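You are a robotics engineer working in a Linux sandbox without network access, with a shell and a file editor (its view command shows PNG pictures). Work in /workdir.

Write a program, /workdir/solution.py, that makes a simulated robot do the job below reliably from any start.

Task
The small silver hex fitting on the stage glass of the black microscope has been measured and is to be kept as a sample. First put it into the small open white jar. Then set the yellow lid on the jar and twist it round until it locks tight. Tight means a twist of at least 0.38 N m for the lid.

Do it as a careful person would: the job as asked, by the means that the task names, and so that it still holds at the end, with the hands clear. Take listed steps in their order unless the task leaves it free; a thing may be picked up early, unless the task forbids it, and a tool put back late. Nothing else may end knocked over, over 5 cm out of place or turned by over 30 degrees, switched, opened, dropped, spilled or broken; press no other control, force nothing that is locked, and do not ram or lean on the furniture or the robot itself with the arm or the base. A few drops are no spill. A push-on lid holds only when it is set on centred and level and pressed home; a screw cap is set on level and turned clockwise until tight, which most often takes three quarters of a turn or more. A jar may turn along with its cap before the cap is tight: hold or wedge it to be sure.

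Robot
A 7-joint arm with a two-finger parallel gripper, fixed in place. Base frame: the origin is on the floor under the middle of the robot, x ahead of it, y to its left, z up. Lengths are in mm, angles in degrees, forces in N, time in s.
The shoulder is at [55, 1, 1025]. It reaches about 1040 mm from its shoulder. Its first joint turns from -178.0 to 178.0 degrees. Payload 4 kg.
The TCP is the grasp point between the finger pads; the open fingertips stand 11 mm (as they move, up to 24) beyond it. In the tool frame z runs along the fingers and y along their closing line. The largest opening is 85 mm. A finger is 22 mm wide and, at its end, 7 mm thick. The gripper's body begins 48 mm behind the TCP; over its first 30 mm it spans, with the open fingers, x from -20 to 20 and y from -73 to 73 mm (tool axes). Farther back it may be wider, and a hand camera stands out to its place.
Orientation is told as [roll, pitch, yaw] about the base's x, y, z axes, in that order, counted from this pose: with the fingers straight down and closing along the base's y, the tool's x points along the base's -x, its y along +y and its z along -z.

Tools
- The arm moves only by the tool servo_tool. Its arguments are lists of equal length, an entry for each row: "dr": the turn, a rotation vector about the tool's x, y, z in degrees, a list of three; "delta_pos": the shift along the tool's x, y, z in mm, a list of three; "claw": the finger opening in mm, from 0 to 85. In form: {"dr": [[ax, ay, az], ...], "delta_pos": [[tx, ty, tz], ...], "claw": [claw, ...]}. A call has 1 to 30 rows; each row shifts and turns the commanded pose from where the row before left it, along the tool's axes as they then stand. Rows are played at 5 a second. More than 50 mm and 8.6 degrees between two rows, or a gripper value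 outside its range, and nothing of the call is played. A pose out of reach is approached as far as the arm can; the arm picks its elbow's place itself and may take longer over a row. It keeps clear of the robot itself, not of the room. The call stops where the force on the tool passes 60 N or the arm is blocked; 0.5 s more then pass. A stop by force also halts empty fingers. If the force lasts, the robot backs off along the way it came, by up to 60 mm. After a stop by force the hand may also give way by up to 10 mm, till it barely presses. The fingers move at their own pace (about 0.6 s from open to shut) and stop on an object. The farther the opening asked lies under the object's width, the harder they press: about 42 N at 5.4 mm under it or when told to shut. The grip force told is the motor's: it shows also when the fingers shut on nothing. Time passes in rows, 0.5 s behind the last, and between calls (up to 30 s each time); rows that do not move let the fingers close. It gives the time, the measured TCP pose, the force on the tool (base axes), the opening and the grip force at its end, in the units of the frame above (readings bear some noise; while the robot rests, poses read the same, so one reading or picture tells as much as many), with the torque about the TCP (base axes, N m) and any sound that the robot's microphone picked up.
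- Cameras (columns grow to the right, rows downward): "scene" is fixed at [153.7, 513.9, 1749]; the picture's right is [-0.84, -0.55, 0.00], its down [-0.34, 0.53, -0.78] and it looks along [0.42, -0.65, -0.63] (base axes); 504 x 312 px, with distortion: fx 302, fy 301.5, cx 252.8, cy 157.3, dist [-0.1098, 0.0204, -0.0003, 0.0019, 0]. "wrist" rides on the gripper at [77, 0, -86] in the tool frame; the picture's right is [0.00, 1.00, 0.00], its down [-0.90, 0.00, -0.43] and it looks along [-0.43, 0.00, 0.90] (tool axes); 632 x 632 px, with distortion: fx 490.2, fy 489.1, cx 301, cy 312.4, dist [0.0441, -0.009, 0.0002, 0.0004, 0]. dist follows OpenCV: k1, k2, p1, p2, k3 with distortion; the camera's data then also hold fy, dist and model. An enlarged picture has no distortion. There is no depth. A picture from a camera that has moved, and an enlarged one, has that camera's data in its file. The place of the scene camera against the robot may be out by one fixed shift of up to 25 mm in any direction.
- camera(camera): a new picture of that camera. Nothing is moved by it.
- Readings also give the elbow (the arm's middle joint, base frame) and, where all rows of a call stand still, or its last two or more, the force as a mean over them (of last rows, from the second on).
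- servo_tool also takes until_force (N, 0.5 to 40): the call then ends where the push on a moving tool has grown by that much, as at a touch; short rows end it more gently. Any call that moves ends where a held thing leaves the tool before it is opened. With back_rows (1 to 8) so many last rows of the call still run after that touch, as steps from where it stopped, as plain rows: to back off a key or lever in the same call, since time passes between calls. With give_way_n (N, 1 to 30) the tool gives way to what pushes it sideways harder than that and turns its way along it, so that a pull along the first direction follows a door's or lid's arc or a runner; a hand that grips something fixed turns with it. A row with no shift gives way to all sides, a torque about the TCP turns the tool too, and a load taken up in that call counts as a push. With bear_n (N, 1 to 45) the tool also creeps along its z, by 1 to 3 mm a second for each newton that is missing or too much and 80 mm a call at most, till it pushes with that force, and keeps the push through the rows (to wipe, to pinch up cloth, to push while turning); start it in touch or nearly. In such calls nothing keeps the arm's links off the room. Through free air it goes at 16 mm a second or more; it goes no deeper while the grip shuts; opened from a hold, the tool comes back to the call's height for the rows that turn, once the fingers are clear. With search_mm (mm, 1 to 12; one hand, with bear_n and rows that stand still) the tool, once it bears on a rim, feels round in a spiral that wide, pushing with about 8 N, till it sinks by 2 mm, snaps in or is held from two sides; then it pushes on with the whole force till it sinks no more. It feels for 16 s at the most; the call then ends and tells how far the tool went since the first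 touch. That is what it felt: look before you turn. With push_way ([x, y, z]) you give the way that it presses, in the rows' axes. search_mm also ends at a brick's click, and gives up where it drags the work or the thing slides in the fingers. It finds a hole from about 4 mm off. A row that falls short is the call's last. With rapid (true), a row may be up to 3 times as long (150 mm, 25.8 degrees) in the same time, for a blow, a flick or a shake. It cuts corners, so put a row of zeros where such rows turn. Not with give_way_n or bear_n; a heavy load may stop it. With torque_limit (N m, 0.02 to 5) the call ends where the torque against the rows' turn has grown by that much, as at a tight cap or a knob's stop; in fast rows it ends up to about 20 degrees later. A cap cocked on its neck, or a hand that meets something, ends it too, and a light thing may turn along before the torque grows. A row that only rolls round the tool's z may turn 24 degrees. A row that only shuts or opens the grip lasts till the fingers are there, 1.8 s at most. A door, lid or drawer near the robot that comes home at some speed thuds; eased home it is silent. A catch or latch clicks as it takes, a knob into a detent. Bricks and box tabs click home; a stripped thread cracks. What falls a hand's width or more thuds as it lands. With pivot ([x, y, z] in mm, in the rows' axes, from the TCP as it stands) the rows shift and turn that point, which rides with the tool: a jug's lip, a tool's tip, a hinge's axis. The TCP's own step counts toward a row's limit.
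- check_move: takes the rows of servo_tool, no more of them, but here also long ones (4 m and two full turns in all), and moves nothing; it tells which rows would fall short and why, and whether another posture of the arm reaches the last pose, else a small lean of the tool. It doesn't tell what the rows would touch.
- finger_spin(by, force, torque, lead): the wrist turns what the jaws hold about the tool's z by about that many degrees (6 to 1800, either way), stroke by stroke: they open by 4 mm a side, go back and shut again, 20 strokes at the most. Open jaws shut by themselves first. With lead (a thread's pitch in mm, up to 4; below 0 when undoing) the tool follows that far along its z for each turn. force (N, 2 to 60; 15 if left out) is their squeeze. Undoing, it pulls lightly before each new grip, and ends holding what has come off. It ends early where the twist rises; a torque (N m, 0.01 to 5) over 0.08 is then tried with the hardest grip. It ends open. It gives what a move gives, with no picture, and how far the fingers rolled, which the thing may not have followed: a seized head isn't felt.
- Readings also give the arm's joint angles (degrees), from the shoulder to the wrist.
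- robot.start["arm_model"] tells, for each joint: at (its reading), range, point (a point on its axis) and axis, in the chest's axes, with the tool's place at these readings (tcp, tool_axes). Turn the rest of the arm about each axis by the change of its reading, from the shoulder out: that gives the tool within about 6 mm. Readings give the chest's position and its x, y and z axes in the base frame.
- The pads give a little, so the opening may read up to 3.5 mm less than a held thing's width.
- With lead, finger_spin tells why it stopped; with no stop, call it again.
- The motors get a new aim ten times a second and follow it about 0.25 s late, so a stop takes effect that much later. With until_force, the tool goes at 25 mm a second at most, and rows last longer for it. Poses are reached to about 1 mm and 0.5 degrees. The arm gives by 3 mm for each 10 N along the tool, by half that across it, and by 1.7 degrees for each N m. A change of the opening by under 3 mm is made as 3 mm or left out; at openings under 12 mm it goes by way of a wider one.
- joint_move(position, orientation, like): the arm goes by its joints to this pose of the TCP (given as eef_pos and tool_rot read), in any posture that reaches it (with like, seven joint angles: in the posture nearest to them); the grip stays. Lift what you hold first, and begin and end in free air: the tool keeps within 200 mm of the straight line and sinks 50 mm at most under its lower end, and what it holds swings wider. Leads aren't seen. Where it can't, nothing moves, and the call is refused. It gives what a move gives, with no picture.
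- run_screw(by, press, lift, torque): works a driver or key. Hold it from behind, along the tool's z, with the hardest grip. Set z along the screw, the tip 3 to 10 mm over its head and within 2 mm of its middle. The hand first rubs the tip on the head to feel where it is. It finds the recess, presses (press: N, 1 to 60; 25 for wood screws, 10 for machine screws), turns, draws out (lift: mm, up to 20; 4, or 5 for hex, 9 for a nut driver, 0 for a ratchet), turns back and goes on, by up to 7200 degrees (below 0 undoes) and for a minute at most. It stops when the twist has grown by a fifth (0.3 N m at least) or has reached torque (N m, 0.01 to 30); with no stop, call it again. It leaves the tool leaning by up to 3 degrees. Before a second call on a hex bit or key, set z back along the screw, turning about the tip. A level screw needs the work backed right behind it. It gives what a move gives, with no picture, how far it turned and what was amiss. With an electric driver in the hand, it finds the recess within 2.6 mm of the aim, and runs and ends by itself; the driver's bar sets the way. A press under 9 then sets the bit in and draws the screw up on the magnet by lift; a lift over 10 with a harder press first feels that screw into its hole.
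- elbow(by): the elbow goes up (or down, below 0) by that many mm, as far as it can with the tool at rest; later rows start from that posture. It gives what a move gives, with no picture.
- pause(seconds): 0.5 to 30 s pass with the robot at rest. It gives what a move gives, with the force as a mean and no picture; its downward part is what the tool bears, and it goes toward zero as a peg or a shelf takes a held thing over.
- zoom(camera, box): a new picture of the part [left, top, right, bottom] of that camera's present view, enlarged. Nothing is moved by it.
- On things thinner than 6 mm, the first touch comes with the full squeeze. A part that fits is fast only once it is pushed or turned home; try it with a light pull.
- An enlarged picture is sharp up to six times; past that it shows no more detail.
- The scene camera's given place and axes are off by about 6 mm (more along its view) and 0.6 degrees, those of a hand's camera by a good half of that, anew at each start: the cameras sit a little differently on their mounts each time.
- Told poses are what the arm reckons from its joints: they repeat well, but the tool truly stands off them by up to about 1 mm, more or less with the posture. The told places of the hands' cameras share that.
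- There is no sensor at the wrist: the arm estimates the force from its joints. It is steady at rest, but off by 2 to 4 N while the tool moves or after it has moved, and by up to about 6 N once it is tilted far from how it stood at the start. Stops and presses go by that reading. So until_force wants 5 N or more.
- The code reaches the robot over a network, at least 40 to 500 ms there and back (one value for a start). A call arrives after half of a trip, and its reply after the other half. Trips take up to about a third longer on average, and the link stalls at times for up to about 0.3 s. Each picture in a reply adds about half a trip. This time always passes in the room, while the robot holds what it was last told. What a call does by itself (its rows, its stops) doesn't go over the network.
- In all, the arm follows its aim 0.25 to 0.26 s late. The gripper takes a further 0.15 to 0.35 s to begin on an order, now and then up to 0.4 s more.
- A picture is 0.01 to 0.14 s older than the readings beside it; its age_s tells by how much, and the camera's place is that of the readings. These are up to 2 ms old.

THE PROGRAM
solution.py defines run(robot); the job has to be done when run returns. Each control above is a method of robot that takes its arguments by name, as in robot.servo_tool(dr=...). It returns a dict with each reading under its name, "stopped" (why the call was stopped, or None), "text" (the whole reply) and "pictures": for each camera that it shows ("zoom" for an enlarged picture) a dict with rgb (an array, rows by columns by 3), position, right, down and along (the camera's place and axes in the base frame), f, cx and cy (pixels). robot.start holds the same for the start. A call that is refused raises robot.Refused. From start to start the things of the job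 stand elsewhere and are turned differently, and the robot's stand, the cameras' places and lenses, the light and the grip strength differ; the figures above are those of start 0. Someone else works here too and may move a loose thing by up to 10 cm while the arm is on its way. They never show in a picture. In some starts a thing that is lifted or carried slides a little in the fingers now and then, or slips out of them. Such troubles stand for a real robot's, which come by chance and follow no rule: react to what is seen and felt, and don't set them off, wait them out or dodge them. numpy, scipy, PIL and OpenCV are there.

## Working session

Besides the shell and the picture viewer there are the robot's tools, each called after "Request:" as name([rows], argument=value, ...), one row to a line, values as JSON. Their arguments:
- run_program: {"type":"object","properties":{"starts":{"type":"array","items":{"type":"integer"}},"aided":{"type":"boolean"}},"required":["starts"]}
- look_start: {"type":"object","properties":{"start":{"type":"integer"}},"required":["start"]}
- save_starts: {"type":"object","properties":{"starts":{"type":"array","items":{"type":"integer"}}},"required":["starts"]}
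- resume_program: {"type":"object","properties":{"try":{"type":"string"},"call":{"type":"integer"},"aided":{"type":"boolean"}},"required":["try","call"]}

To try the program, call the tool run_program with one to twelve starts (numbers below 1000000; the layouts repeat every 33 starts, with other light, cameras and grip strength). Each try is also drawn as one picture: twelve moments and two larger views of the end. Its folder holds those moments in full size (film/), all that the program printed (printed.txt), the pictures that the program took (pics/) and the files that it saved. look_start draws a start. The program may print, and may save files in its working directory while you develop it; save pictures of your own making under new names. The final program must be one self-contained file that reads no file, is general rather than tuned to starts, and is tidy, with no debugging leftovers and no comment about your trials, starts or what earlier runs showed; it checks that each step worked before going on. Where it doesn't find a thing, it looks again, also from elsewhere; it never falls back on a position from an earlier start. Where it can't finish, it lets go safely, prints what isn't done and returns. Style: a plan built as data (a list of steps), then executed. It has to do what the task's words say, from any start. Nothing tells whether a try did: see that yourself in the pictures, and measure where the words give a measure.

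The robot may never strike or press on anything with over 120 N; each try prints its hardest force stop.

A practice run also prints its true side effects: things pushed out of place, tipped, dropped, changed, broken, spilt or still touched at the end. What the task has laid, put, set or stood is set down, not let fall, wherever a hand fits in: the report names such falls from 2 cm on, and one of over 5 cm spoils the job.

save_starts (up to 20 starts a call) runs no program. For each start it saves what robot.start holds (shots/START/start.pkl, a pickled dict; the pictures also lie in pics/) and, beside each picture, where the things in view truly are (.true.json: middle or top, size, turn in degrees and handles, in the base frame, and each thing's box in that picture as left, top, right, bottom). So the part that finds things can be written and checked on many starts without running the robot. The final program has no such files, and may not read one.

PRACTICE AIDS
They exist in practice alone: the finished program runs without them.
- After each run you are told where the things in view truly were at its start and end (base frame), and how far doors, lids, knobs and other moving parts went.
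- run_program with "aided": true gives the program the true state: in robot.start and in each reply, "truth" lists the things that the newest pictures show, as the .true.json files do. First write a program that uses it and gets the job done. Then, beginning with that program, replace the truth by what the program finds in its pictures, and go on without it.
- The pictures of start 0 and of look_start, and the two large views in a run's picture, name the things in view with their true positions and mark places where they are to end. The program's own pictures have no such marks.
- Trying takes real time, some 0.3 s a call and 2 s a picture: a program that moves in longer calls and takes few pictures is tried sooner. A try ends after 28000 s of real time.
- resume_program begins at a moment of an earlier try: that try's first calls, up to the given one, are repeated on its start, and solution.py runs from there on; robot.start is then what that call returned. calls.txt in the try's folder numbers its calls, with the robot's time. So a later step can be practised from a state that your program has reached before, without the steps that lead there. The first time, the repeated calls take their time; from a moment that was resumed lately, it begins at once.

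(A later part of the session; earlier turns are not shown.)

Request:
run_program(starts=[297,298,299,300,301,302,303,305,306,307,309,311])

```text
start 297: the program ran to its end; ended at 2960 s after 852 calls; force stops 0; side effects: none; picture: runs/102_start297/film.png
truly, at the start (base frame, mm): hex fitting middle [668.0, -235.0, 1155.0], turned 179.0 degrees; yellow-lidded specimen jar middle [479.0, 144.0, 943.0], turned 160.0 degrees; measuring microscope lamp dial middle [541.0, -90.0, 978.0], turned to 180.0 degrees (shut 0.0, open 180.0); lid middle [550.0, 220.0, 921.0], turned -90.0 degrees; measuring microscope stage middle [690.0, -201.0, 1114.0], slid to 0.0 (shut -20.0, open 20.0); measuring microscope cross slide middle [689.0, -200.0, 1062.0], slid to 0.0 (shut -20.0, open 20.0)
truly, at the end (base frame, mm): hex fitting middle [964.0, 216.0, 926.0], turned -109.0 degrees; yellow-lidded specimen jar middle [479.0, 145.0, 943.0], turned 160.0 degrees; lid middle [550.0, 220.0, 921.0], turned -90.0 degrees; third counter unit shallow drawer middle [630.0, 155.0, 766.0], slid to 0.0 (shut 0.0, open 394.0); micrometer case middle [650.0, 420.0, 926.0], turned -90.0 degrees; outside micrometer middle [650.0, 415.0, 935.0], turned -90.0 degrees; measuring microscope cross slide middle [689.0, -200.0, 1062.0], slid to 0.0 (shut -20.0, open 20.0); measuring microscope stage middle [690.0, -201.0, 1114.0], slid to 0.0 (shut -20.0, open 20.0)
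truly, parts that move: measuring microscope lamp dial turns from 0 (shut) to 180 (open) degrees: 180 at the start, 180 to 180 on the way, 180 at the end; measuring microscope stage slides from -20 (shut) to 20 (open) mm: 0 at the start, 0 to 0 on the way, 0 at the end; measuring microscope cross slide slides from -20 (shut) to 20 (open) mm: 0 at the start, 0 to 0 on the way, 0 at the end; measuring microscope head slides from 0 (shut) to 40 (open) mm: 10 at the start, 10 to 10 on the way, 10 at the end; measuring microscope front feed screw turns from -3600 (shut) to 3600 (open) degrees: 0 at the start, 0 to 0 on the way, 0 at the end; third counter unit shallow drawer slides from 0 (shut) to 394 (open) mm: 0 at the start, 0 to 0 on the way, 0 at the end; digital indicator data button slides from 0 (shut) to 3 (open) mm: -0 at the start, -0 to -0 on the way, -0 at the end; measuring microscope side feed screw turns from -3600 (shut) to 3600 (open) degrees: 0 at the start, 0 to 0 on the way, 0 at the end
put the fitting into the jar: the arm did not get there (stopped in row 10: the held thing left the tool; the commanded pose is now the measured one)
take the fitting: the arm did not get there (stopped in row 3: the held thing left the tool; the commanded pose is now the measured one)
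find the fitting: the fitting is not to be seen
find the fitting: the fitting is not to be seen
find the fitting: the fitting is not to be seen
shift the fitting to where it can be taken: the fitting is not as it was
take the fitting: the fitting is not as it was
find the fitting: the fitting is not to be seen
Not done: find the fitting; shift the fitting to where it can be taken; take the fitting; put the fitting into the jar; take the lid; set the lid on the jar; run the lid down its thread; wedge the jar; twist the lid tight; put the jar back.

start 298: the program ran to its end; ended at 244 s after 113 calls; force stops 0; side effects: none; picture: runs/102_start298/film.png
truly, at the start (base frame, mm): hex fitting middle [609.0, 312.0, 1155.0], turned 68.0 degrees; yellow-lidded specimen jar middle [350.0, 303.0, 943.0], turned -173.0 degrees; measuring microscope front feed screw middle [556.0, 114.0, 1062.0], turned to 0.0 degrees (shut -3600.0, open 3600.0); measuring microscope power button middle [795.0, -39.0, 955.0], slid to -0.0 (shut 0.0, open 3.0); measuring microscope lamp dial middle [446.0, 248.0, 978.0], turned to 180.0 degrees (shut 0.0, open 180.0); measuring microscope stage middle [630.0, 275.0, 1114.0], slid to 0.0 (shut -20.0, open 20.0); measuring microscope cross slide middle [629.0, 275.0, 1062.0], slid to 0.0 (shut -20.0, open 20.0)
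truly, at the end (base frame, mm): hex fitting middle [301.0, 550.0, 929.0], turned 124.0 degrees; yellow-lidded specimen jar middle [350.0, 303.0, 943.0], turned -173.0 degrees; measuring microscope lamp dial middle [446.0, 248.0, 978.0], turned to 180.0 degrees (shut 0.0, open 180.0); lid middle [172.0, 412.0, 921.0], turned -45.0 degrees; measuring microscope front feed screw middle [556.0, 114.0, 1062.0], turned to 0.0 degrees (shut -3600.0, open 3600.0); measuring microscope cross slide middle [629.0, 275.0, 1062.0], slid to 0.0 (shut -20.0, open 20.0); measuring microscope stage middle [630.0, 275.0, 1114.0], slid to 0.0 (shut -20.0, open 20.0); instrument case middle [476.0, 603.0, 944.0], turned -45.0 degrees; micrometer case middle [100.0, 625.0, 926.0], turned -45.0 degrees
truly, parts that move: measuring microscope front feed screw turns from -3600 (shut) to 3600 (open) degrees: 0 at the start, 0 to 0 on the way, 0 at the end; measuring microscope power button slides from 0 (shut) to 3 (open) mm: -0 at the start, -0 to -0 on the way, -0 at the end; measuring microscope lamp dial turns from 0 (shut) to 180 (open) degrees: 180 at the start, 180 to 180 on the way, 180 at the end; measuring microscope stage slides from -20 (shut) to 20 (open) mm: 0 at the start, 0 to 0 on the way, 0 at the end; measuring microscope cross slide slides from -20 (shut) to 20 (open) mm: 0 at the start, 0 to 0 on the way, 0 at the end; measuring microscope head slides from 0 (shut) to 40 (open) mm: 10 at the start, 10 to 10 on the way, 10 at the end; measuring microscope side feed screw turns from -3600 (shut) to 3600 (open) degrees: 0 at the start, 0 to 0 on the way, 0 at the end
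take the fitting: the fitting is not as it was
put the fitting into the jar: there is no room for the hand
put the fitting into the jar: there is no room for the hand
put the fitting into the jar: there is no room for the hand
put the fitting into the jar: there is no room for the hand
put the fitting into the jar: there is no room for the hand
put the fitting into the jar: there is no room for the hand
put the fitting into the jar: there is no room for the hand
put the fitting into the jar: there is no room for the hand
put the fitting into the jar: there is no room for the hand
put the fitting into the jar: there is no room for the hand
put the fitting into the jar: there is no room for the hand
put the fitting into the jar: there is no room for the hand
Not done: put the fitting into the jar; take the lid; set the lid on the jar; run the lid down its thread; wedge the jar; twist the lid tight; put the jar back.

start 299: the program ran to its end; ended at 480 s after 272 calls; force stops 0; side effects: specimen jar yellow tipped; specimen jar yellow was pushed out of place; picture: runs/102_start299/film.png
truly, at the start (base frame, mm): hex fitting middle [328.0, -718.0, 1155.0], turned -107.0 degrees; yellow-lidded specimen jar middle [424.0, -482.0, 943.0], turned 18.0 degrees
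truly, at the end (base frame, mm): hex fitting middle [328.0, -718.0, 1155.0], turned -107.0 degrees; yellow-lidded specimen jar middle [521.0, -518.0, 940.0], turned 3.0 degrees; outside micrometer middle [777.0, -261.0, 935.0], turned -135.0 degrees; micrometer case middle [781.0, -257.0, 926.0], turned -135.0 degrees; micrometer case middle [1155.0, 75.0, 926.0], turned -135.0 degrees; lid middle [569.0, -328.0, 921.0], turned -135.0 degrees
truly, parts that move: measuring microscope lamp dial turns from 0 (shut) to 180 (open) degrees: 180 at the start, 180 to 180 on the way, 180 at the end; third counter unit shallow drawer slides from 0 (shut) to 394 (open) mm: 0 at the start, 0 to 0 on the way, 0 at the end; measuring microscope cross slide slides from -20 (shut) to 20 (open) mm: 0 at the start, 0 to 0 on the way, 0 at the end; measuring microscope stage slides from -20 (shut) to 20 (open) mm: 0 at the start, 0 to 0 on the way, 0 at the end; measuring microscope front feed screw turns from -3600 (shut) to 3600 (open) degrees: 0 at the start, 0 to 0 on the way, 0 at the end
make room round the jar: the arm did not get there (stopped in row 11: the held thing left the tool; the commanded pose is now the measured one)
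find the jar: the jar is not to be seen
find the jar: the jar is not to be seen
find the jar: the jar is not to be seen
find the jar: the jar is not to be seen
Not done: find the jar; find the lid; make room round the jar; find the fitting; shift the fitting to where it can be taken; take the fitting; put the fitting into the jar; take the lid; set the lid on the jar; run the lid down its thread; wedge the jar; twist the lid tight; put the jar back.

start 300: the program ran to its end; ended at 693 s after 324 calls; force stops 0; side effects: none; picture: runs/102_start300/film.png
truly, at the start (base frame, mm): hex fitting middle [629.0, -194.0, 1155.0], turned 86.0 degrees; yellow-lidded specimen jar middle [475.0, 177.0, 943.0], turned 128.0 degrees; measuring microscope lamp dial middle [441.0, -40.0, 978.0], turned to 180.0 degrees (shut 0.0, open 180.0); lid middle [367.0, 270.0, 921.0], turned -90.0 degrees; measuring microscope front feed screw middle [424.0, -213.0, 1062.0], turned to 0.0 degrees (shut -3600.0, open 3600.0); measuring microscope stage middle [590.0, -151.0, 1114.0], slid to 0.0 (shut -20.0, open 20.0); measuring microscope cross slide middle [589.0, -150.0, 1062.0], slid to 0.0 (shut -20.0, open 20.0); instrument case middle [717.0, 190.0, 944.0], turned -90.0 degrees; third counter unit shallow drawer middle [530.0, 205.0, 766.0], slid to 0.0 (shut 0.0, open 394.0)
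truly, at the end (base frame, mm): yellow-lidded specimen jar middle [476.0, 177.0, 943.0], turned -77.0 degrees; lid middle [476.0, 177.0, 968.0], turned 177.0 degrees; instrument case middle [729.0, 186.0, 944.0], turned -87.0 degrees; micrometer case middle [467.0, 470.0, 926.0], turned -90.0 degrees; instrument case middle [667.0, 390.0, 927.0], turned -93.0 degrees; measuring microscope cross slide middle [589.0, -150.0, 1062.0], slid to 0.0 (shut -20.0, open 20.0); measuring microscope stage middle [590.0, -151.0, 1114.0], slid to 0.0 (shut -20.0, open 20.0); measuring microscope front feed screw middle [424.0, -213.0, 1062.0], turned to 0.0 degrees (shut -3600.0, open 3600.0)
truly, parts that move: measuring microscope lamp dial turns from 0 (shut) to 180 (open) degrees: 180 at the start, 180 to 180 on the way, 180 at the end; measuring microscope front feed screw turns from -3600 (shut) to 3600 (open) degrees: 0 at the start, 0 to 0 on the way, 0 at the end; measuring microscope stage slides from -20 (shut) to 20 (open) mm: 0 at the start, 0 to 0 on the way, 0 at the end; measuring microscope cross slide slides from -20 (shut) to 20 (open) mm: 0 at the start, 0 to 0 on the way, 0 at the end; third counter unit shallow drawer slides from 0 (shut) to 394 (open) mm: 0 at the start, 0 to 0 on the way, 0 at the end; measuring microscope head slides from 0 (shut) to 40 (open) mm: 10 at the start, 10 to 10 on the way, 10 at the end; measuring microscope side feed screw turns from -3600 (shut) to 3600 (open) degrees: 0 at the start, 0 to 0 on the way, 0 at the end; fourth counter unit shallow drawer slides from 0 (shut) to 394 (open) mm: 0 at the start, 0 to 0 on the way, 0 at the end
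put the fitting into the jar: the arm did not get there (stopped in row 5: the held thing left the tool; the commanded pose is now the measured one)
put the fitting into the jar: the arm did not get there (stopped in row 8: the held thing left the tool; the commanded pose is now the measured one)
put the fitting into the jar: the arm did not get there (stopped in row 4: the held thing left the tool; the commanded pose is now the measured one)
take the fitting: the arm did not get there (stopped in row 3: the held thing left the tool; the commanded pose is now the measured one)
take the fitting: the arm did not get there (stopped in row 3: the held thing left the tool; the commanded pose is now the measured one)
take the fitting: the arm did not get there (stopped in row 3: the force on the tool changed by as much as was asked; the commanded pose now lies on the row's line, as far along as the tool got)
The lid bore a twist of 0.46 N m.
The lid bore a twist of 0.57 N m.
The lid bore a twist of 0.44 N m.
The fitting is in the jar and the lid is tight.

start 301: the program ran to its end; ended at 355 s after 195 calls; force stops 0; side effects: none; picture: runs/102_start301/film.png
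truly, at the start (base frame, mm): hex fitting middle [743.0, -209.0, 1155.0], turned -68.0 degrees; yellow-lidded specimen jar middle [738.0, 131.0, 943.0], turned -35.0 degrees; measuring microscope lamp dial middle [591.0, -140.0, 978.0], turned to 180.0 degrees (shut 0.0, open 180.0); lid middle [550.0, 256.0, 921.0], turned -90.0 degrees; measuring microscope front feed screw middle [574.0, -313.0, 1062.0], turned to 0.0 degrees (shut -3600.0, open 3600.0)
truly, at the end (base frame, mm): yellow-lidded specimen jar middle [738.0, 131.0, 943.0], turned 103.0 degrees; lid middle [738.0, 131.0, 968.0], turned 150.0 degrees; instrument case middle [900.0, 176.0, 944.0], turned -90.0 degrees; measuring microscope lamp dial middle [591.0, -140.0, 978.0], turned to 180.0 degrees (shut 0.0, open 180.0); third counter unit shallow drawer middle [680.0, 105.0, 766.0], slid to 0.0 (shut 0.0, open 394.0); instrument case middle [850.0, 376.0, 927.0], turned -93.0 degrees; measuring microscope cross slide middle [739.0, -250.0, 1062.0], slid to 0.0 (shut -20.0, open 20.0); measuring microscope stage middle [740.0, -251.0, 1114.0], slid to 0.0 (shut -20.0, open 20.0); micrometer case middle [650.0, 456.0, 926.0], turned -90.0 degrees; outside micrometer middle [650.0, 451.0, 935.0], turned -90.0 degrees; measuring microscope front feed screw middle [574.0, -313.0, 1062.0], turned to 0.0 degrees (shut -3600.0, open 3600.0)
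truly, parts that move: measuring microscope lamp dial turns from 0 (shut) to 180 (open) degrees: 180 at the start, 180 to 180 on the way, 180 at the end; measuring microscope front feed screw turns from -3600 (shut) to 3600 (open) degrees: 0 at the start, 0 to 0 on the way, 0 at the end; measuring microscope head slides from 0 (shut) to 40 (open) mm: 10 at the start, 10 to 10 on the way, 10 at the end; measuring microscope stage slides from -20 (shut) to 20 (open) mm: 0 at the start, 0 to 0 on the way, 0 at the end; measuring microscope cross slide slides from -20 (shut) to 20 (open) mm: 0 at the start, 0 to 0 on the way, 0 at the end; third counter unit shallow drawer slides from 0 (shut) to 394 (open) mm: 0 at the start, 0 to 0 on the way, 0 at the end; digital indicator data button slides from 0 (shut) to 3 (open) mm: -0 at the start, -0 to -0 on the way, -0 at the end; measuring microscope side feed screw turns from -3600 (shut) to 3600 (open) degrees: 0 at the start, 0 to 0 on the way, 0 at the end
The lid bore a twist of 0.50 N m.
The lid bore a twist of 0.53 N m.
The lid bore a twist of 0.57 N m.
The fitting is in the jar and the lid is tight.

start 302: the program ran to its end; ended at 468 s after 255 calls; force stops 1, the hardest at 60 N; side effects: none; picture: runs/102_start302/film.png
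truly, at the start (base frame, mm): hex fitting middle [706.0, -202.0, 1155.0], turned 80.0 degrees; yellow-lidded specimen jar middle [769.0, 34.0, 943.0], turned 45.0 degrees; measuring microscope lamp dial middle [591.0, -140.0, 978.0], turned to 180.0 degrees (shut 0.0, open 180.0); lid middle [550.0, 256.0, 921.0], turned -90.0 degrees; measuring microscope front feed screw middle [574.0, -313.0, 1062.0], turned to 0.0 degrees (shut -3600.0, open 3600.0); measuring microscope stage middle [740.0, -251.0, 1114.0], slid to 0.0 (shut -20.0, open 20.0)
truly, at the end (base frame, mm): yellow-lidded specimen jar middle [770.0, 35.0, 943.0], turned 53.0 degrees; lid middle [770.0, 35.0, 968.0], turned 16.0 degrees; instrument case middle [900.0, 176.0, 944.0], turned -90.0 degrees; measuring microscope stage middle [740.0, -251.0, 1114.0], slid to 0.0 (shut -20.0, open 20.0); instrument case middle [850.0, 376.0, 927.0], turned -93.0 degrees; measuring microscope front feed screw middle [574.0, -313.0, 1062.0], turned to 0.0 degrees (shut -3600.0, open 3600.0); micrometer case middle [650.0, 456.0, 926.0], turned -90.0 degrees
truly, parts that move: measuring microscope lamp dial turns from 0 (shut) to 180 (open) degrees: 180 at the start, 180 to 180 on the way, 180 at the end; measuring microscope front feed screw turns from -3600 (shut) to 3600 (open) degrees: 0 at the start, 0 to 0 on the way, 0 at the end; measuring microscope stage slides from -20 (shut) to 20 (open) mm: 0 at the start, 0 to 0 on the way, 0 at the end; measuring microscope head slides from 0 (shut) to 40 (open) mm: 10 at the start, 10 to 10 on the way, 10 at the end; measuring microscope cross slide slides from -20 (shut) to 20 (open) mm: 0 at the start, 0 to 0 on the way, 0 at the end; third counter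 unit shallow drawer slides from 0 (shut) to 394 (open) mm: 0 at the start, 0 to 0 on the way, 0 at the end; measuring microscope side feed screw turns from -3600 (shut) to 3600 (open) degrees: 0 at the start, 0 to 0 on the way, 0 at the end; fourth counter unit shallow drawer slides from 0 (shut) to 394 (open) mm: 0 at the start, 0 to 0 on the way, 0 at the end
The lid bore a twist of 0.40 N m.
The lid bore a twist of 0.58 N m.
twist the lid tight: the push on the lid's edge grew too hard
The lid bore a twist of 0.48 N m.
The lid bore a twist of 0.49 N m.
The fitting is in the jar and the lid is tight.

start 303: the program ran to its end; ended at 358 s after 188 calls; force stops 0; side effects: none; picture: runs/102_start303/film.png
truly, at the start (base frame, mm): hex fitting middle [681.0, -208.0, 1155.0], turned 79.0 degrees; yellow-lidded specimen jar middle [635.0, 289.0, 943.0], turned 84.0 degrees; measuring microscope lamp dial middle [541.0, -90.0, 978.0], turned to 180.0 degrees (shut 0.0, open 180.0); measuring microscope stage middle [690.0, -201.0, 1114.0], slid to 0.0 (shut -20.0, open 20.0); measuring microscope cross slide middle [689.0, -200.0, 1062.0], slid to 0.0 (shut -20.0, open 20.0); measuring microscope head middle [735.0, -200.0, 1423.0], slid to 10.0 (shut 0.0, open 40.0); fourth counter unit shallow drawer middle [630.0, -310.0, 765.0], slid to 0.0 (shut 0.0, open 394.0)
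truly, at the end (base frame, mm): yellow-lidded specimen jar middle [636.0, 289.0, 943.0], turned -119.0 degrees; lid middle [636.0, 289.0, 968.0], turned 168.0 degrees; instrument case middle [850.0, 242.0, 944.0], turned -90.0 degrees; instrument case middle [799.0, 442.0, 927.0], turned -92.0 degrees; micrometer case middle [600.0, 522.0, 926.0], turned -90.0 degrees; outside micrometer middle [600.0, 517.0, 935.0], turned -90.0 degrees; third counter unit shallow drawer middle [630.0, 155.0, 766.0], slid to 0.0 (shut 0.0, open 394.0); measuring microscope lamp dial middle [541.0, -90.0, 978.0], turned to 180.0 degrees (shut 0.0, open 180.0); digital indicator data button middle [741.0, 625.0, 1069.0], slid to -0.0 (shut 0.0, open 3.0); digital indicator power button middle [741.0, 655.0, 1069.0], slid to -0.0 (shut 0.0, open 3.0); digital indicator head middle [797.0, 639.0, 1079.0], slid to 60.0 (shut 0.0, open 60.0)
truly, parts that move: measuring microscope lamp dial turns from 0 (shut) to 180 (open) degrees: 180 at the start, 180 to 180 on the way, 180 at the end; measuring microscope stage slides from -20 (shut) to 20 (open) mm: 0 at the start, 0 to 0 on the way, 0 at the end; measuring microscope cross slide slides from -20 (shut) to 20 (open) mm: 0 at the start, 0 to 0 on the way, 0 at the end; measuring microscope head slides from 0 (shut) to 40 (open) mm: 10 at the start, 10 to 10 on the way, 10 at the end; fourth counter unit shallow drawer slides from 0 (shut) to 394 (open) mm: 0 at the start, 0 to 0 on the way, 0 at the end; measuring microscope front feed screw turns from -3600 (shut) to 3600 (open) degrees: 0 at the start, 0 to 0 on the way, 0 at the end; third counter unit shallow drawer slides from 0 (shut) to 394 (open) mm: 0 at the start, 0 to 0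 on the way, 0 at the end; digital indicator data button slides from 0 (shut) to 3 (open) mm: -0 at the start, -0 to -0 on the way, -0 at the end
The lid bore a twist of 0.50 N m.
The lid bore a twist of 0.55 N m.
The lid bore a twist of 0.43 N m.
The fitting is in the jar and the lid is tight.

start 305: the program ran to its end; ended at 426 s after 243 calls; force stops 3, the hardest at 60 N; side effects: none; picture: runs/102_start305/film.png
truly, at the start (base frame, mm): hex fitting middle [710.0, -298.0, 1155.0], turned 161.0 degrees; yellow-lidded specimen jar middle [691.0, 162.0, 943.0], turned 26.0 degrees; lid middle [500.0, 163.0, 921.0], turned -90.0 degrees; measuring microscope lamp dial middle [541.0, -190.0, 978.0], turned to 180.0 degrees (shut 0.0, open 180.0); measuring microscope front feed screw middle [524.0, -363.0, 1062.0], turned to 0.0 degrees (shut -3600.0, open 3600.0); third counter unit shallow drawer middle [630.0, 55.0, 766.0], slid to 0.0 (shut 0.0, open 394.0)
truly, at the end (base frame, mm): yellow-lidded specimen jar middle [692.0, 164.0, 943.0], turned 157.0 degrees; lid middle [692.0, 164.0, 968.0], turned 144.0 degrees; instrument case middle [850.0, 83.0, 944.0], turned -90.0 degrees; instrument case middle [800.0, 283.0, 927.0], turned -93.0 degrees; micrometer case middle [600.0, 363.0, 926.0], turned -90.0 degrees; outside micrometer middle [600.0, 358.0, 935.0], turned -90.0 degrees; digital indicator data button middle [741.0, 525.0, 1069.0], slid to -0.0 (shut 0.0, open 3.0); measuring microscope cross slide middle [689.0, -300.0, 1062.0], slid to 0.0 (shut -20.0, open 20.0); measuring microscope stage middle [690.0, -301.0, 1114.0], slid to 0.0 (shut -20.0, open 20.0); digital indicator plunger middle [760.0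, 540.0, 1021.0], slid to -0.0 (shut 0.0, open 30.0)
truly, parts that move: measuring microscope lamp dial turns from 0 (shut) to 180 (open) degrees: 180 at the start, 180 to 180 on the way, 180 at the end; measuring microscope front feed screw turns from -3600 (shut) to 3600 (open) degrees: 0 at the start, 0 to 0 on the way, 0 at the end; third counter unit shallow drawer slides from 0 (shut) to 394 (open) mm: 0 at the start, 0 to 0 on the way, 0 at the end; measuring microscope head slides from 0 (shut) to 40 (open) mm: 10 at the start, 10 to 10 on the way, 10 at the end; measuring microscope stage slides from -20 (shut) to 20 (open) mm: 0 at the start, 0 to 0 on the way, 0 at the end; measuring microscope cross slide slides from -20 (shut) to 20 (open) mm: 0 at the start, 0 to 0 on the way, 0 at the end; measuring microscope side feed screw turns from -3600 (shut) to 3600 (open) degrees: 0 at the start, 0 to 0 on the way, 0 at the end; fourth counter unit shallow drawer slides from 0 (shut) to 394 (open) mm: 0 at the start, 0 to 0 on the way, 0 at the end
The lid bore a twist of 0.55 N m.
twist the lid tight: the push on the lid's edge grew too hard
twist the lid tight: the push on the lid's edge grew too hard
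The lid bore a twist of 0.59 N m.
twist the lid tight: the push on the lid's edge grew too hard
The lid bore a twist of 0.56 N m.
The fitting is in the jar and the lid is tight.

start 306: the program ran to its end; ended at 1001 s after 507 calls; force stops 1, the hardest at 60 N; side effects: specimen jar yellow tipped; specimen jar yellow was pushed out of place; picture: runs/102_start306/film.png
truly, at the start (base frame, mm): hex fitting middle [633.0, -252.0, 1155.0], turned -97.0 degrees; yellow-lidded specimen jar middle [521.0, 139.0, 943.0], turned -55.0 degrees; measuring microscope lamp dial middle [541.0, -90.0, 978.0], turned to 180.0 degrees (shut 0.0, open 180.0); lid middle [500.0, 322.0, 921.0], turned -90.0 degrees; measuring microscope stage middle [690.0, -201.0, 1114.0], slid to 0.0 (shut -20.0, open 20.0); measuring microscope cross slide middle [689.0, -200.0, 1062.0], slid to 0.0 (shut -20.0, open 20.0); third counter unit shallow drawer middle [630.0, 155.0, 766.0], slid to 0.0 (shut 0.0, open 394.0); instrument case middle [850.0, 242.0, 944.0], turned -90.0 degrees
truly, at the end (base frame, mm): yellow-lidded specimen jar middle [662.0, 246.0, 941.0], turned -39.0 degrees; lid middle [644.0, 224.0, 940.0], turned -38.0 degrees; third counter unit shallow drawer middle [630.0, 155.0, 766.0], slid to 0.0 (shut 0.0, open 394.0); instrument case middle [850.0, 242.0, 944.0], turned -90.0 degrees; measuring microscope lamp dial middle [541.0, -90.0, 978.0], turned to 180.0 degrees (shut 0.0, open 180.0); instrument case middle [799.0, 442.0, 927.0], turned -92.0 degrees; micrometer case middle [600.0, 522.0, 926.0], turned -90.0 degrees; outside micrometer middle [600.0, 517.0, 935.0], turned -90.0 degrees; measuring microscope cross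 slide middle [689.0, -200.0, 1062.0], slid to 0.0 (shut -20.0, open 20.0); measuring microscope stage middle [690.0, -201.0, 1114.0], slid to 0.0 (shut -20.0, open 20.0)
truly, parts that move: measuring microscope lamp dial turns from 0 (shut) to 180 (open) degrees: 180 at the start, 180 to 180 on the way, 180 at the end; measuring microscope stage slides from -20 (shut) to 20 (open) mm: 0 at the start, 0 to 0 on the way, 0 at the end; measuring microscope cross slide slides from -20 (shut) to 20 (open) mm: 0 at the start, 0 to 0 on the way, 0 at the end; third counter unit shallow drawer slides from 0 (shut) to 394 (open) mm: 0 at the start, 0 to 0 on the way, 0 at the end; measuring microscope head slides from 0 (shut) to 40 (open) mm: 10 at the start, 10 to 10 on the way, 10 at the end; measuring microscope front feed screw turns from -3600 (shut) to 3600 (open) degrees: 0 at the start, 0 to 0 on the way, 0 at the end; measuring microscope side feed screw turns from -3600 (shut) to 3600 (open) degrees: 0 at the start, 0 to 0 on the way, 0 at the end; fourth counter unit shallow drawer slides from 0 (shut) to 394 (open) mm: 0 at the start, 0 to 0 on the way, 0 at the end
make room round the jar: the jar is not where it was
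put the fitting into the jar: the arm did not get there (stopped in row 16: the held thing left the tool; the commanded pose is now the measured one)
put the fitting into the jar: the arm did not get there (stopped in row 5: the held thing left the tool; the commanded pose is now the measured one)
put the fitting into the jar: the arm did not get there (stopped in row 22: the held thing left the tool; the commanded pose is now the measured one)
put the fitting into the jar: the jar is not where it was
set the lid on the jar: the lid does not go over the jar's neck
set the lid on the jar: the jar is not where it was
set the lid on the jar: the jar is not where it was
find the jar: the jar is not to be seen
find the jar: the jar is not to be seen
find the jar: the jar is not to be seen
find the jar: the jar is not to be seen
Not done: find the jar; find the lid; make room round the jar; find the fitting; shift the fitting to where it can be taken; take the fitting; put the fitting into the jar; take the lid; set the lid on the jar; run the lid down its thread; wedge the jar; twist the lid tight; put the jar back.

start 307: the program ran to its end; ended at 357 s after 205 calls; force stops 0; side effects: none; picture: runs/102_start307/film.png
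truly, at the start (base frame, mm): hex fitting middle [686.0, -268.0, 1155.0], turned 59.0 degrees; yellow-lidded specimen jar middle [660.0, 69.0, 943.0], turned 118.0 degrees; measuring microscope lamp dial middle [541.0, -140.0, 978.0], turned to 180.0 degrees (shut 0.0, open 180.0); lid middle [566.0, 170.0, 921.0], turned -90.0 degrees; measuring microscope stage middle [690.0, -251.0, 1114.0], slid to 0.0 (shut -20.0, open 20.0); measuring microscope cross slide middle [689.0, -250.0, 1062.0], slid to 0.0 (shut -20.0, open 20.0)
truly, at the end (base frame, mm): yellow-lidded specimen jar middle [659.0, 70.0, 943.0], turned -113.0 degrees; lid middle [659.0, 70.0, 968.0], turned 137.0 degrees; measuring microscope lamp dial middle [541.0, -140.0, 978.0], turned to 180.0 degrees (shut 0.0, open 180.0); measuring microscope cross slide middle [689.0, -250.0, 1062.0], slid to 0.0 (shut -20.0, open 20.0); measuring microscope stage middle [690.0, -251.0, 1114.0], slid to 0.0 (shut -20.0, open 20.0); third counter unit shallow drawer middle [630.0, 105.0, 766.0], slid to 0.0 (shut 0.0, open 394.0); instrument case middle [916.0, 90.0, 944.0], turned -90.0 degrees; micrometer case middle [666.0, 370.0, 926.0], turned -90.0 degrees; outside micrometer middle [666.0, 365.0, 935.0], turned -90.0 degrees; instrument case middle [866.0, 290.0, 927.0], turned -93.0 degrees; measuring microscope front feed screw middle [524.0, -313.0, 1062.0], turned to 0.0 degrees (shut -3600.0, open 3600.0)
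truly, parts that move: measuring microscope lamp dial turns from 0 (shut) to 180 (open) degrees: 180 at the start, 180 to 180 on the way, 180 at the end; measuring microscope stage slides from -20 (shut) to 20 (open) mm: 0 at the start, 0 to 0 on the way, 0 at the end; measuring microscope cross slide slides from -20 (shut) to 20 (open) mm: 0 at the start, 0 to 0 on the way, 0 at the end; measuring microscope head slides from 0 (shut) to 40 (open) mm: 10 at the start, 10 to 10 on the way, 10 at the end; measuring microscope front feed screw turns from -3600 (shut) to 3600 (open) degrees: 0 at the start, 0 to 0 on the way, 0 at the end; third counter unit shallow drawer slides from 0 (shut) to 394 (open) mm: 0 at the start, 0 to 0 on the way, 0 at the end; measuring microscope side feed screw turns from -3600 (shut) to 3600 (open) degrees: 0 at the start, 0 to 0 on the way, 0 at the end; fourth counter unit shallow drawer slides from 0 (shut) to 394 (open) mm: 0 at the start, 0 to 0 on the way, 0 at the end
put the fitting into the jar: the jar is not where it was
The lid bore a twist of 0.47 N m.
The lid bore a twist of 0.52 N m.
The lid bore a twist of 0.51 N m.
The fitting is in the jar and the lid is tight.

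start 309: the program ran to its end; ended at 671 s after 338 calls; force stops 2, the hardest at 60 N; side effects: none; picture: runs/102_start309/film.png
truly, at the start (base frame, mm): hex fitting middle [705.0, 17.0, 1155.0], turned 160.0 degrees; yellow-lidded specimen jar middle [504.0, 276.0, 943.0], turned -21.0 degrees; measuring microscope front feed screw middle [524.0, -13.0, 1062.0], turned to 0.0 degrees (shut -3600.0, open 3600.0); measuring microscope stage middle [690.0, 49.0, 1114.0], slid to 0.0 (shut -20.0, open 20.0); measuring microscope cross slide middle [689.0, 50.0, 1062.0], slid to 0.0 (shut -20.0, open 20.0); measuring microscope lamp dial middle [541.0, 160.0, 978.0], turned to 180.0 degrees (shut 0.0, open 180.0); measuring microscope power button middle [585.0, -290.0, 955.0], slid to -0.0 (shut 0.0, open 3.0); measuring microscope head middle [735.0, 50.0, 1423.0], slid to 10.0 (shut 0.0, open 40.0); fourth counter unit shallow drawer middle [630.0, -60.0, 765.0], slid to 0.0 (shut 0.0, open 394.0); measuring microscope zero button middle [585.0, -450.0, 1043.0], slid to -0.0 (shut 0.0, open 3.0)
truly, at the end (base frame, mm): yellow-lidded specimen jar middle [517.0, 275.0, 943.0], turned 150.0 degrees; lid middle [517.0, 275.0, 968.0], turned -180.0 degrees; measuring microscope lamp dial middle [541.0, 160.0, 978.0], turned to 180.0 degrees (shut 0.0, open 180.0); measuring microscope front feed screw middle [524.0, -13.0, 1062.0], turned to 0.0 degrees (shut -3600.0, open 3600.0); measuring microscope cross slide middle [689.0, 50.0, 1062.0], slid to 0.0 (shut -20.0, open 20.0); measuring microscope stage middle [690.0, 49.0, 1114.0], slid to 0.0 (shut -20.0, open 20.0); third counter unit shallow drawer middle [630.0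, 405.0, 766.0], slid to 0.0 (shut 0.0, open 394.0); instrument case middle [850.0, 435.0, 944.0], turned -90.0 degrees
truly, parts that move: measuring microscope front feed screw turns from -3600 (shut) to 3600 (open) degrees: 0 at the start, 0 to 0 on the way, 0 at the end; measuring microscope stage slides from -20 (shut) to 20 (open) mm: 0 at the start, 0 to 0 on the way, 0 at the end; measuring microscope cross slide slides from -20 (shut) to 20 (open) mm: 0 at the start, 0 to 0 on the way, 0 at the end; measuring microscope lamp dial turns from 0 (shut) to 180 (open) degrees: 180 at the start, 180 to 180 on the way, 180 at the end; measuring microscope power button slides from 0 (shut) to 3 (open) mm: -0 at the start, -0 to -0 on the way, -0 at the end; measuring microscope head slides from 0 (shut) to 40 (open) mm: 10 at the start, 10 to 10 on the way, 10 at the end; fourth counter unit shallow drawer slides from 0 (shut) to 394 (open) mm: 0 at the start, 0 to 0 on the way, 0 at the end; measuring microscope zero button slides from 0 (shut) to 3 (open) mm: -0 at the start, -0 to -0 on the way, -0 at the end
make room round the jar: the fingers did not shut on the jar
put the fitting into the jar: the arm did not get there (stopped in row 7: the held thing left the tool; the commanded pose is now the measured one)
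put the fitting into the jar: the jar is not where it was
The lid bore a twist of 0.29 N m.
twist the lid tight: the push on the lid's edge grew too hard
The lid bore a twist of 0.40 N m.
twist the lid tight: the push on the lid's edge grew too hard
The lid bore a twist of 0.44 N m.
wedge the jar: there is no clear way for the jar
wedge the jar: there is no clear way for the jar
wedge the jar: there is no clear way for the jar
wedge the jar: there is no clear way for the jar
wedge the jar: there is no clear way for the jar
wedge the jar: there is no clear way for the jar
wedge the jar: there is no clear way for the jar
wedge the jar: there is no clear way for the jar
wedge the jar: there is no clear way for the jar
wedge the jar: there is no clear way for the jar
wedge the jar: there is no clear way for the jar
Not done: wedge the jar; twist the lid tight; put the jar back.

start 311: the program ran to its end; ended at 381 s after 222 calls; force stops 0; side effects: none; picture: runs/102_start311/film.png
truly, at the start (base frame, mm): hex fitting middle [589.0, -322.0, 1155.0], turned 87.0 degrees; yellow-lidded specimen jar middle [596.0, -83.0, 943.0], turned 110.0 degrees; measuring microscope lamp dial middle [441.0, -240.0, 978.0], turned to 180.0 degrees (shut 0.0, open 180.0); measuring microscope stage middle [590.0, -351.0, 1114.0], slid to 0.0 (shut -20.0, open 20.0); lid middle [400.0, 112.0, 921.0], turned -90.0 degrees; measuring microscope cross slide middle [589.0, -350.0, 1062.0], slid to 0.0 (shut -20.0, open 20.0); instrument case middle [750.0, 32.0, 944.0], turned -90.0 degrees; measuring microscope front feed screw middle [424.0, -413.0, 1062.0], turned to 0.0 degrees (shut -3600.0, open 3600.0); instrument case middle [700.0, 232.0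, 927.0], turned -93.0 degrees; measuring microscope head middle [635.0, -350.0, 1423.0], slid to 10.0 (shut 0.0, open 40.0); micrometer case middle [500.0, 312.0, 926.0], turned -90.0 degrees; outside micrometer middle [500.0, 307.0, 935.0], turned -90.0 degrees
truly, at the end (base frame, mm): yellow-lidded specimen jar middle [595.0, -84.0, 943.0], turned 173.0 degrees; lid middle [595.0, -84.0, 968.0], turned 81.0 degrees; instrument case middle [750.0, 32.0, 944.0], turned -90.0 degrees; measuring microscope lamp dial middle [441.0, -240.0, 978.0], turned to 180.0 degrees (shut 0.0, open 180.0); measuring microscope stage middle [590.0, -351.0, 1114.0], slid to 0.0 (shut -20.0, open 20.0); measuring microscope cross slide middle [589.0, -350.0, 1062.0], slid to 0.0 (shut -20.0, open 20.0); instrument case middle [700.0, 232.0, 927.0], turned -93.0 degrees; measuring microscope front feed screw middle [424.0, -413.0, 1062.0], turned to 0.0 degrees (shut -3600.0, open 3600.0); micrometer case middle [500.0, 312.0, 926.0], turned -90.0 degrees; outside micrometer middle [500.0, 307.0, 935.0], turned -90.0 degrees; measuring microscope head middle [635.0, -350.0, 1423.0], slid to 10.0 (shut 0.0, open 40.0)
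truly, parts that move: measuring microscope lamp dial turns from 0 (shut) to 180 (open) degrees: 180 at the start, 180 to 180 on the way, 180 at the end; measuring microscope stage slides from -20 (shut) to 20 (open) mm: 0 at the start, 0 to 0 on the way, 0 at the end; measuring microscope cross slide slides from -20 (shut) to 20 (open) mm: 0 at the start, 0 to 0 on the way, 0 at the end; measuring microscope front feed screw turns from -3600 (shut) to 3600 (open) degrees: 0 at the start, 0 to 0 on the way, 0 at the end; measuring microscope head slides from 0 (shut) to 40 (open) mm: 10 at the start, 10 to 10 on the way, 10 at the end; third counter unit shallow drawer slides from 0 (shut) to 394 (open) mm: 0 at the start, 0 to 0 on the way, 0 at the end; measuring microscope side feed screw turns from -3600 (shut) to 3600 (open) degrees: 0 at the start, 0 to 0 on the way, 0 at the end; fourth counter unit shallow drawer slides from 0 (shut) to 394 (open) mm: 0 at the start, 0 to 0 on the way, 0 at the end
take the fitting: the arm did not get there (stopped in row 3: the held thing left the tool; the commanded pose is now the measured one)
The lid bore a twist of 0.48 N m.
The lid bore a twist of 0.53 N m.
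The lid bore a twist of 0.46 N m.
The fitting is in the jar and the lid is tight.
```

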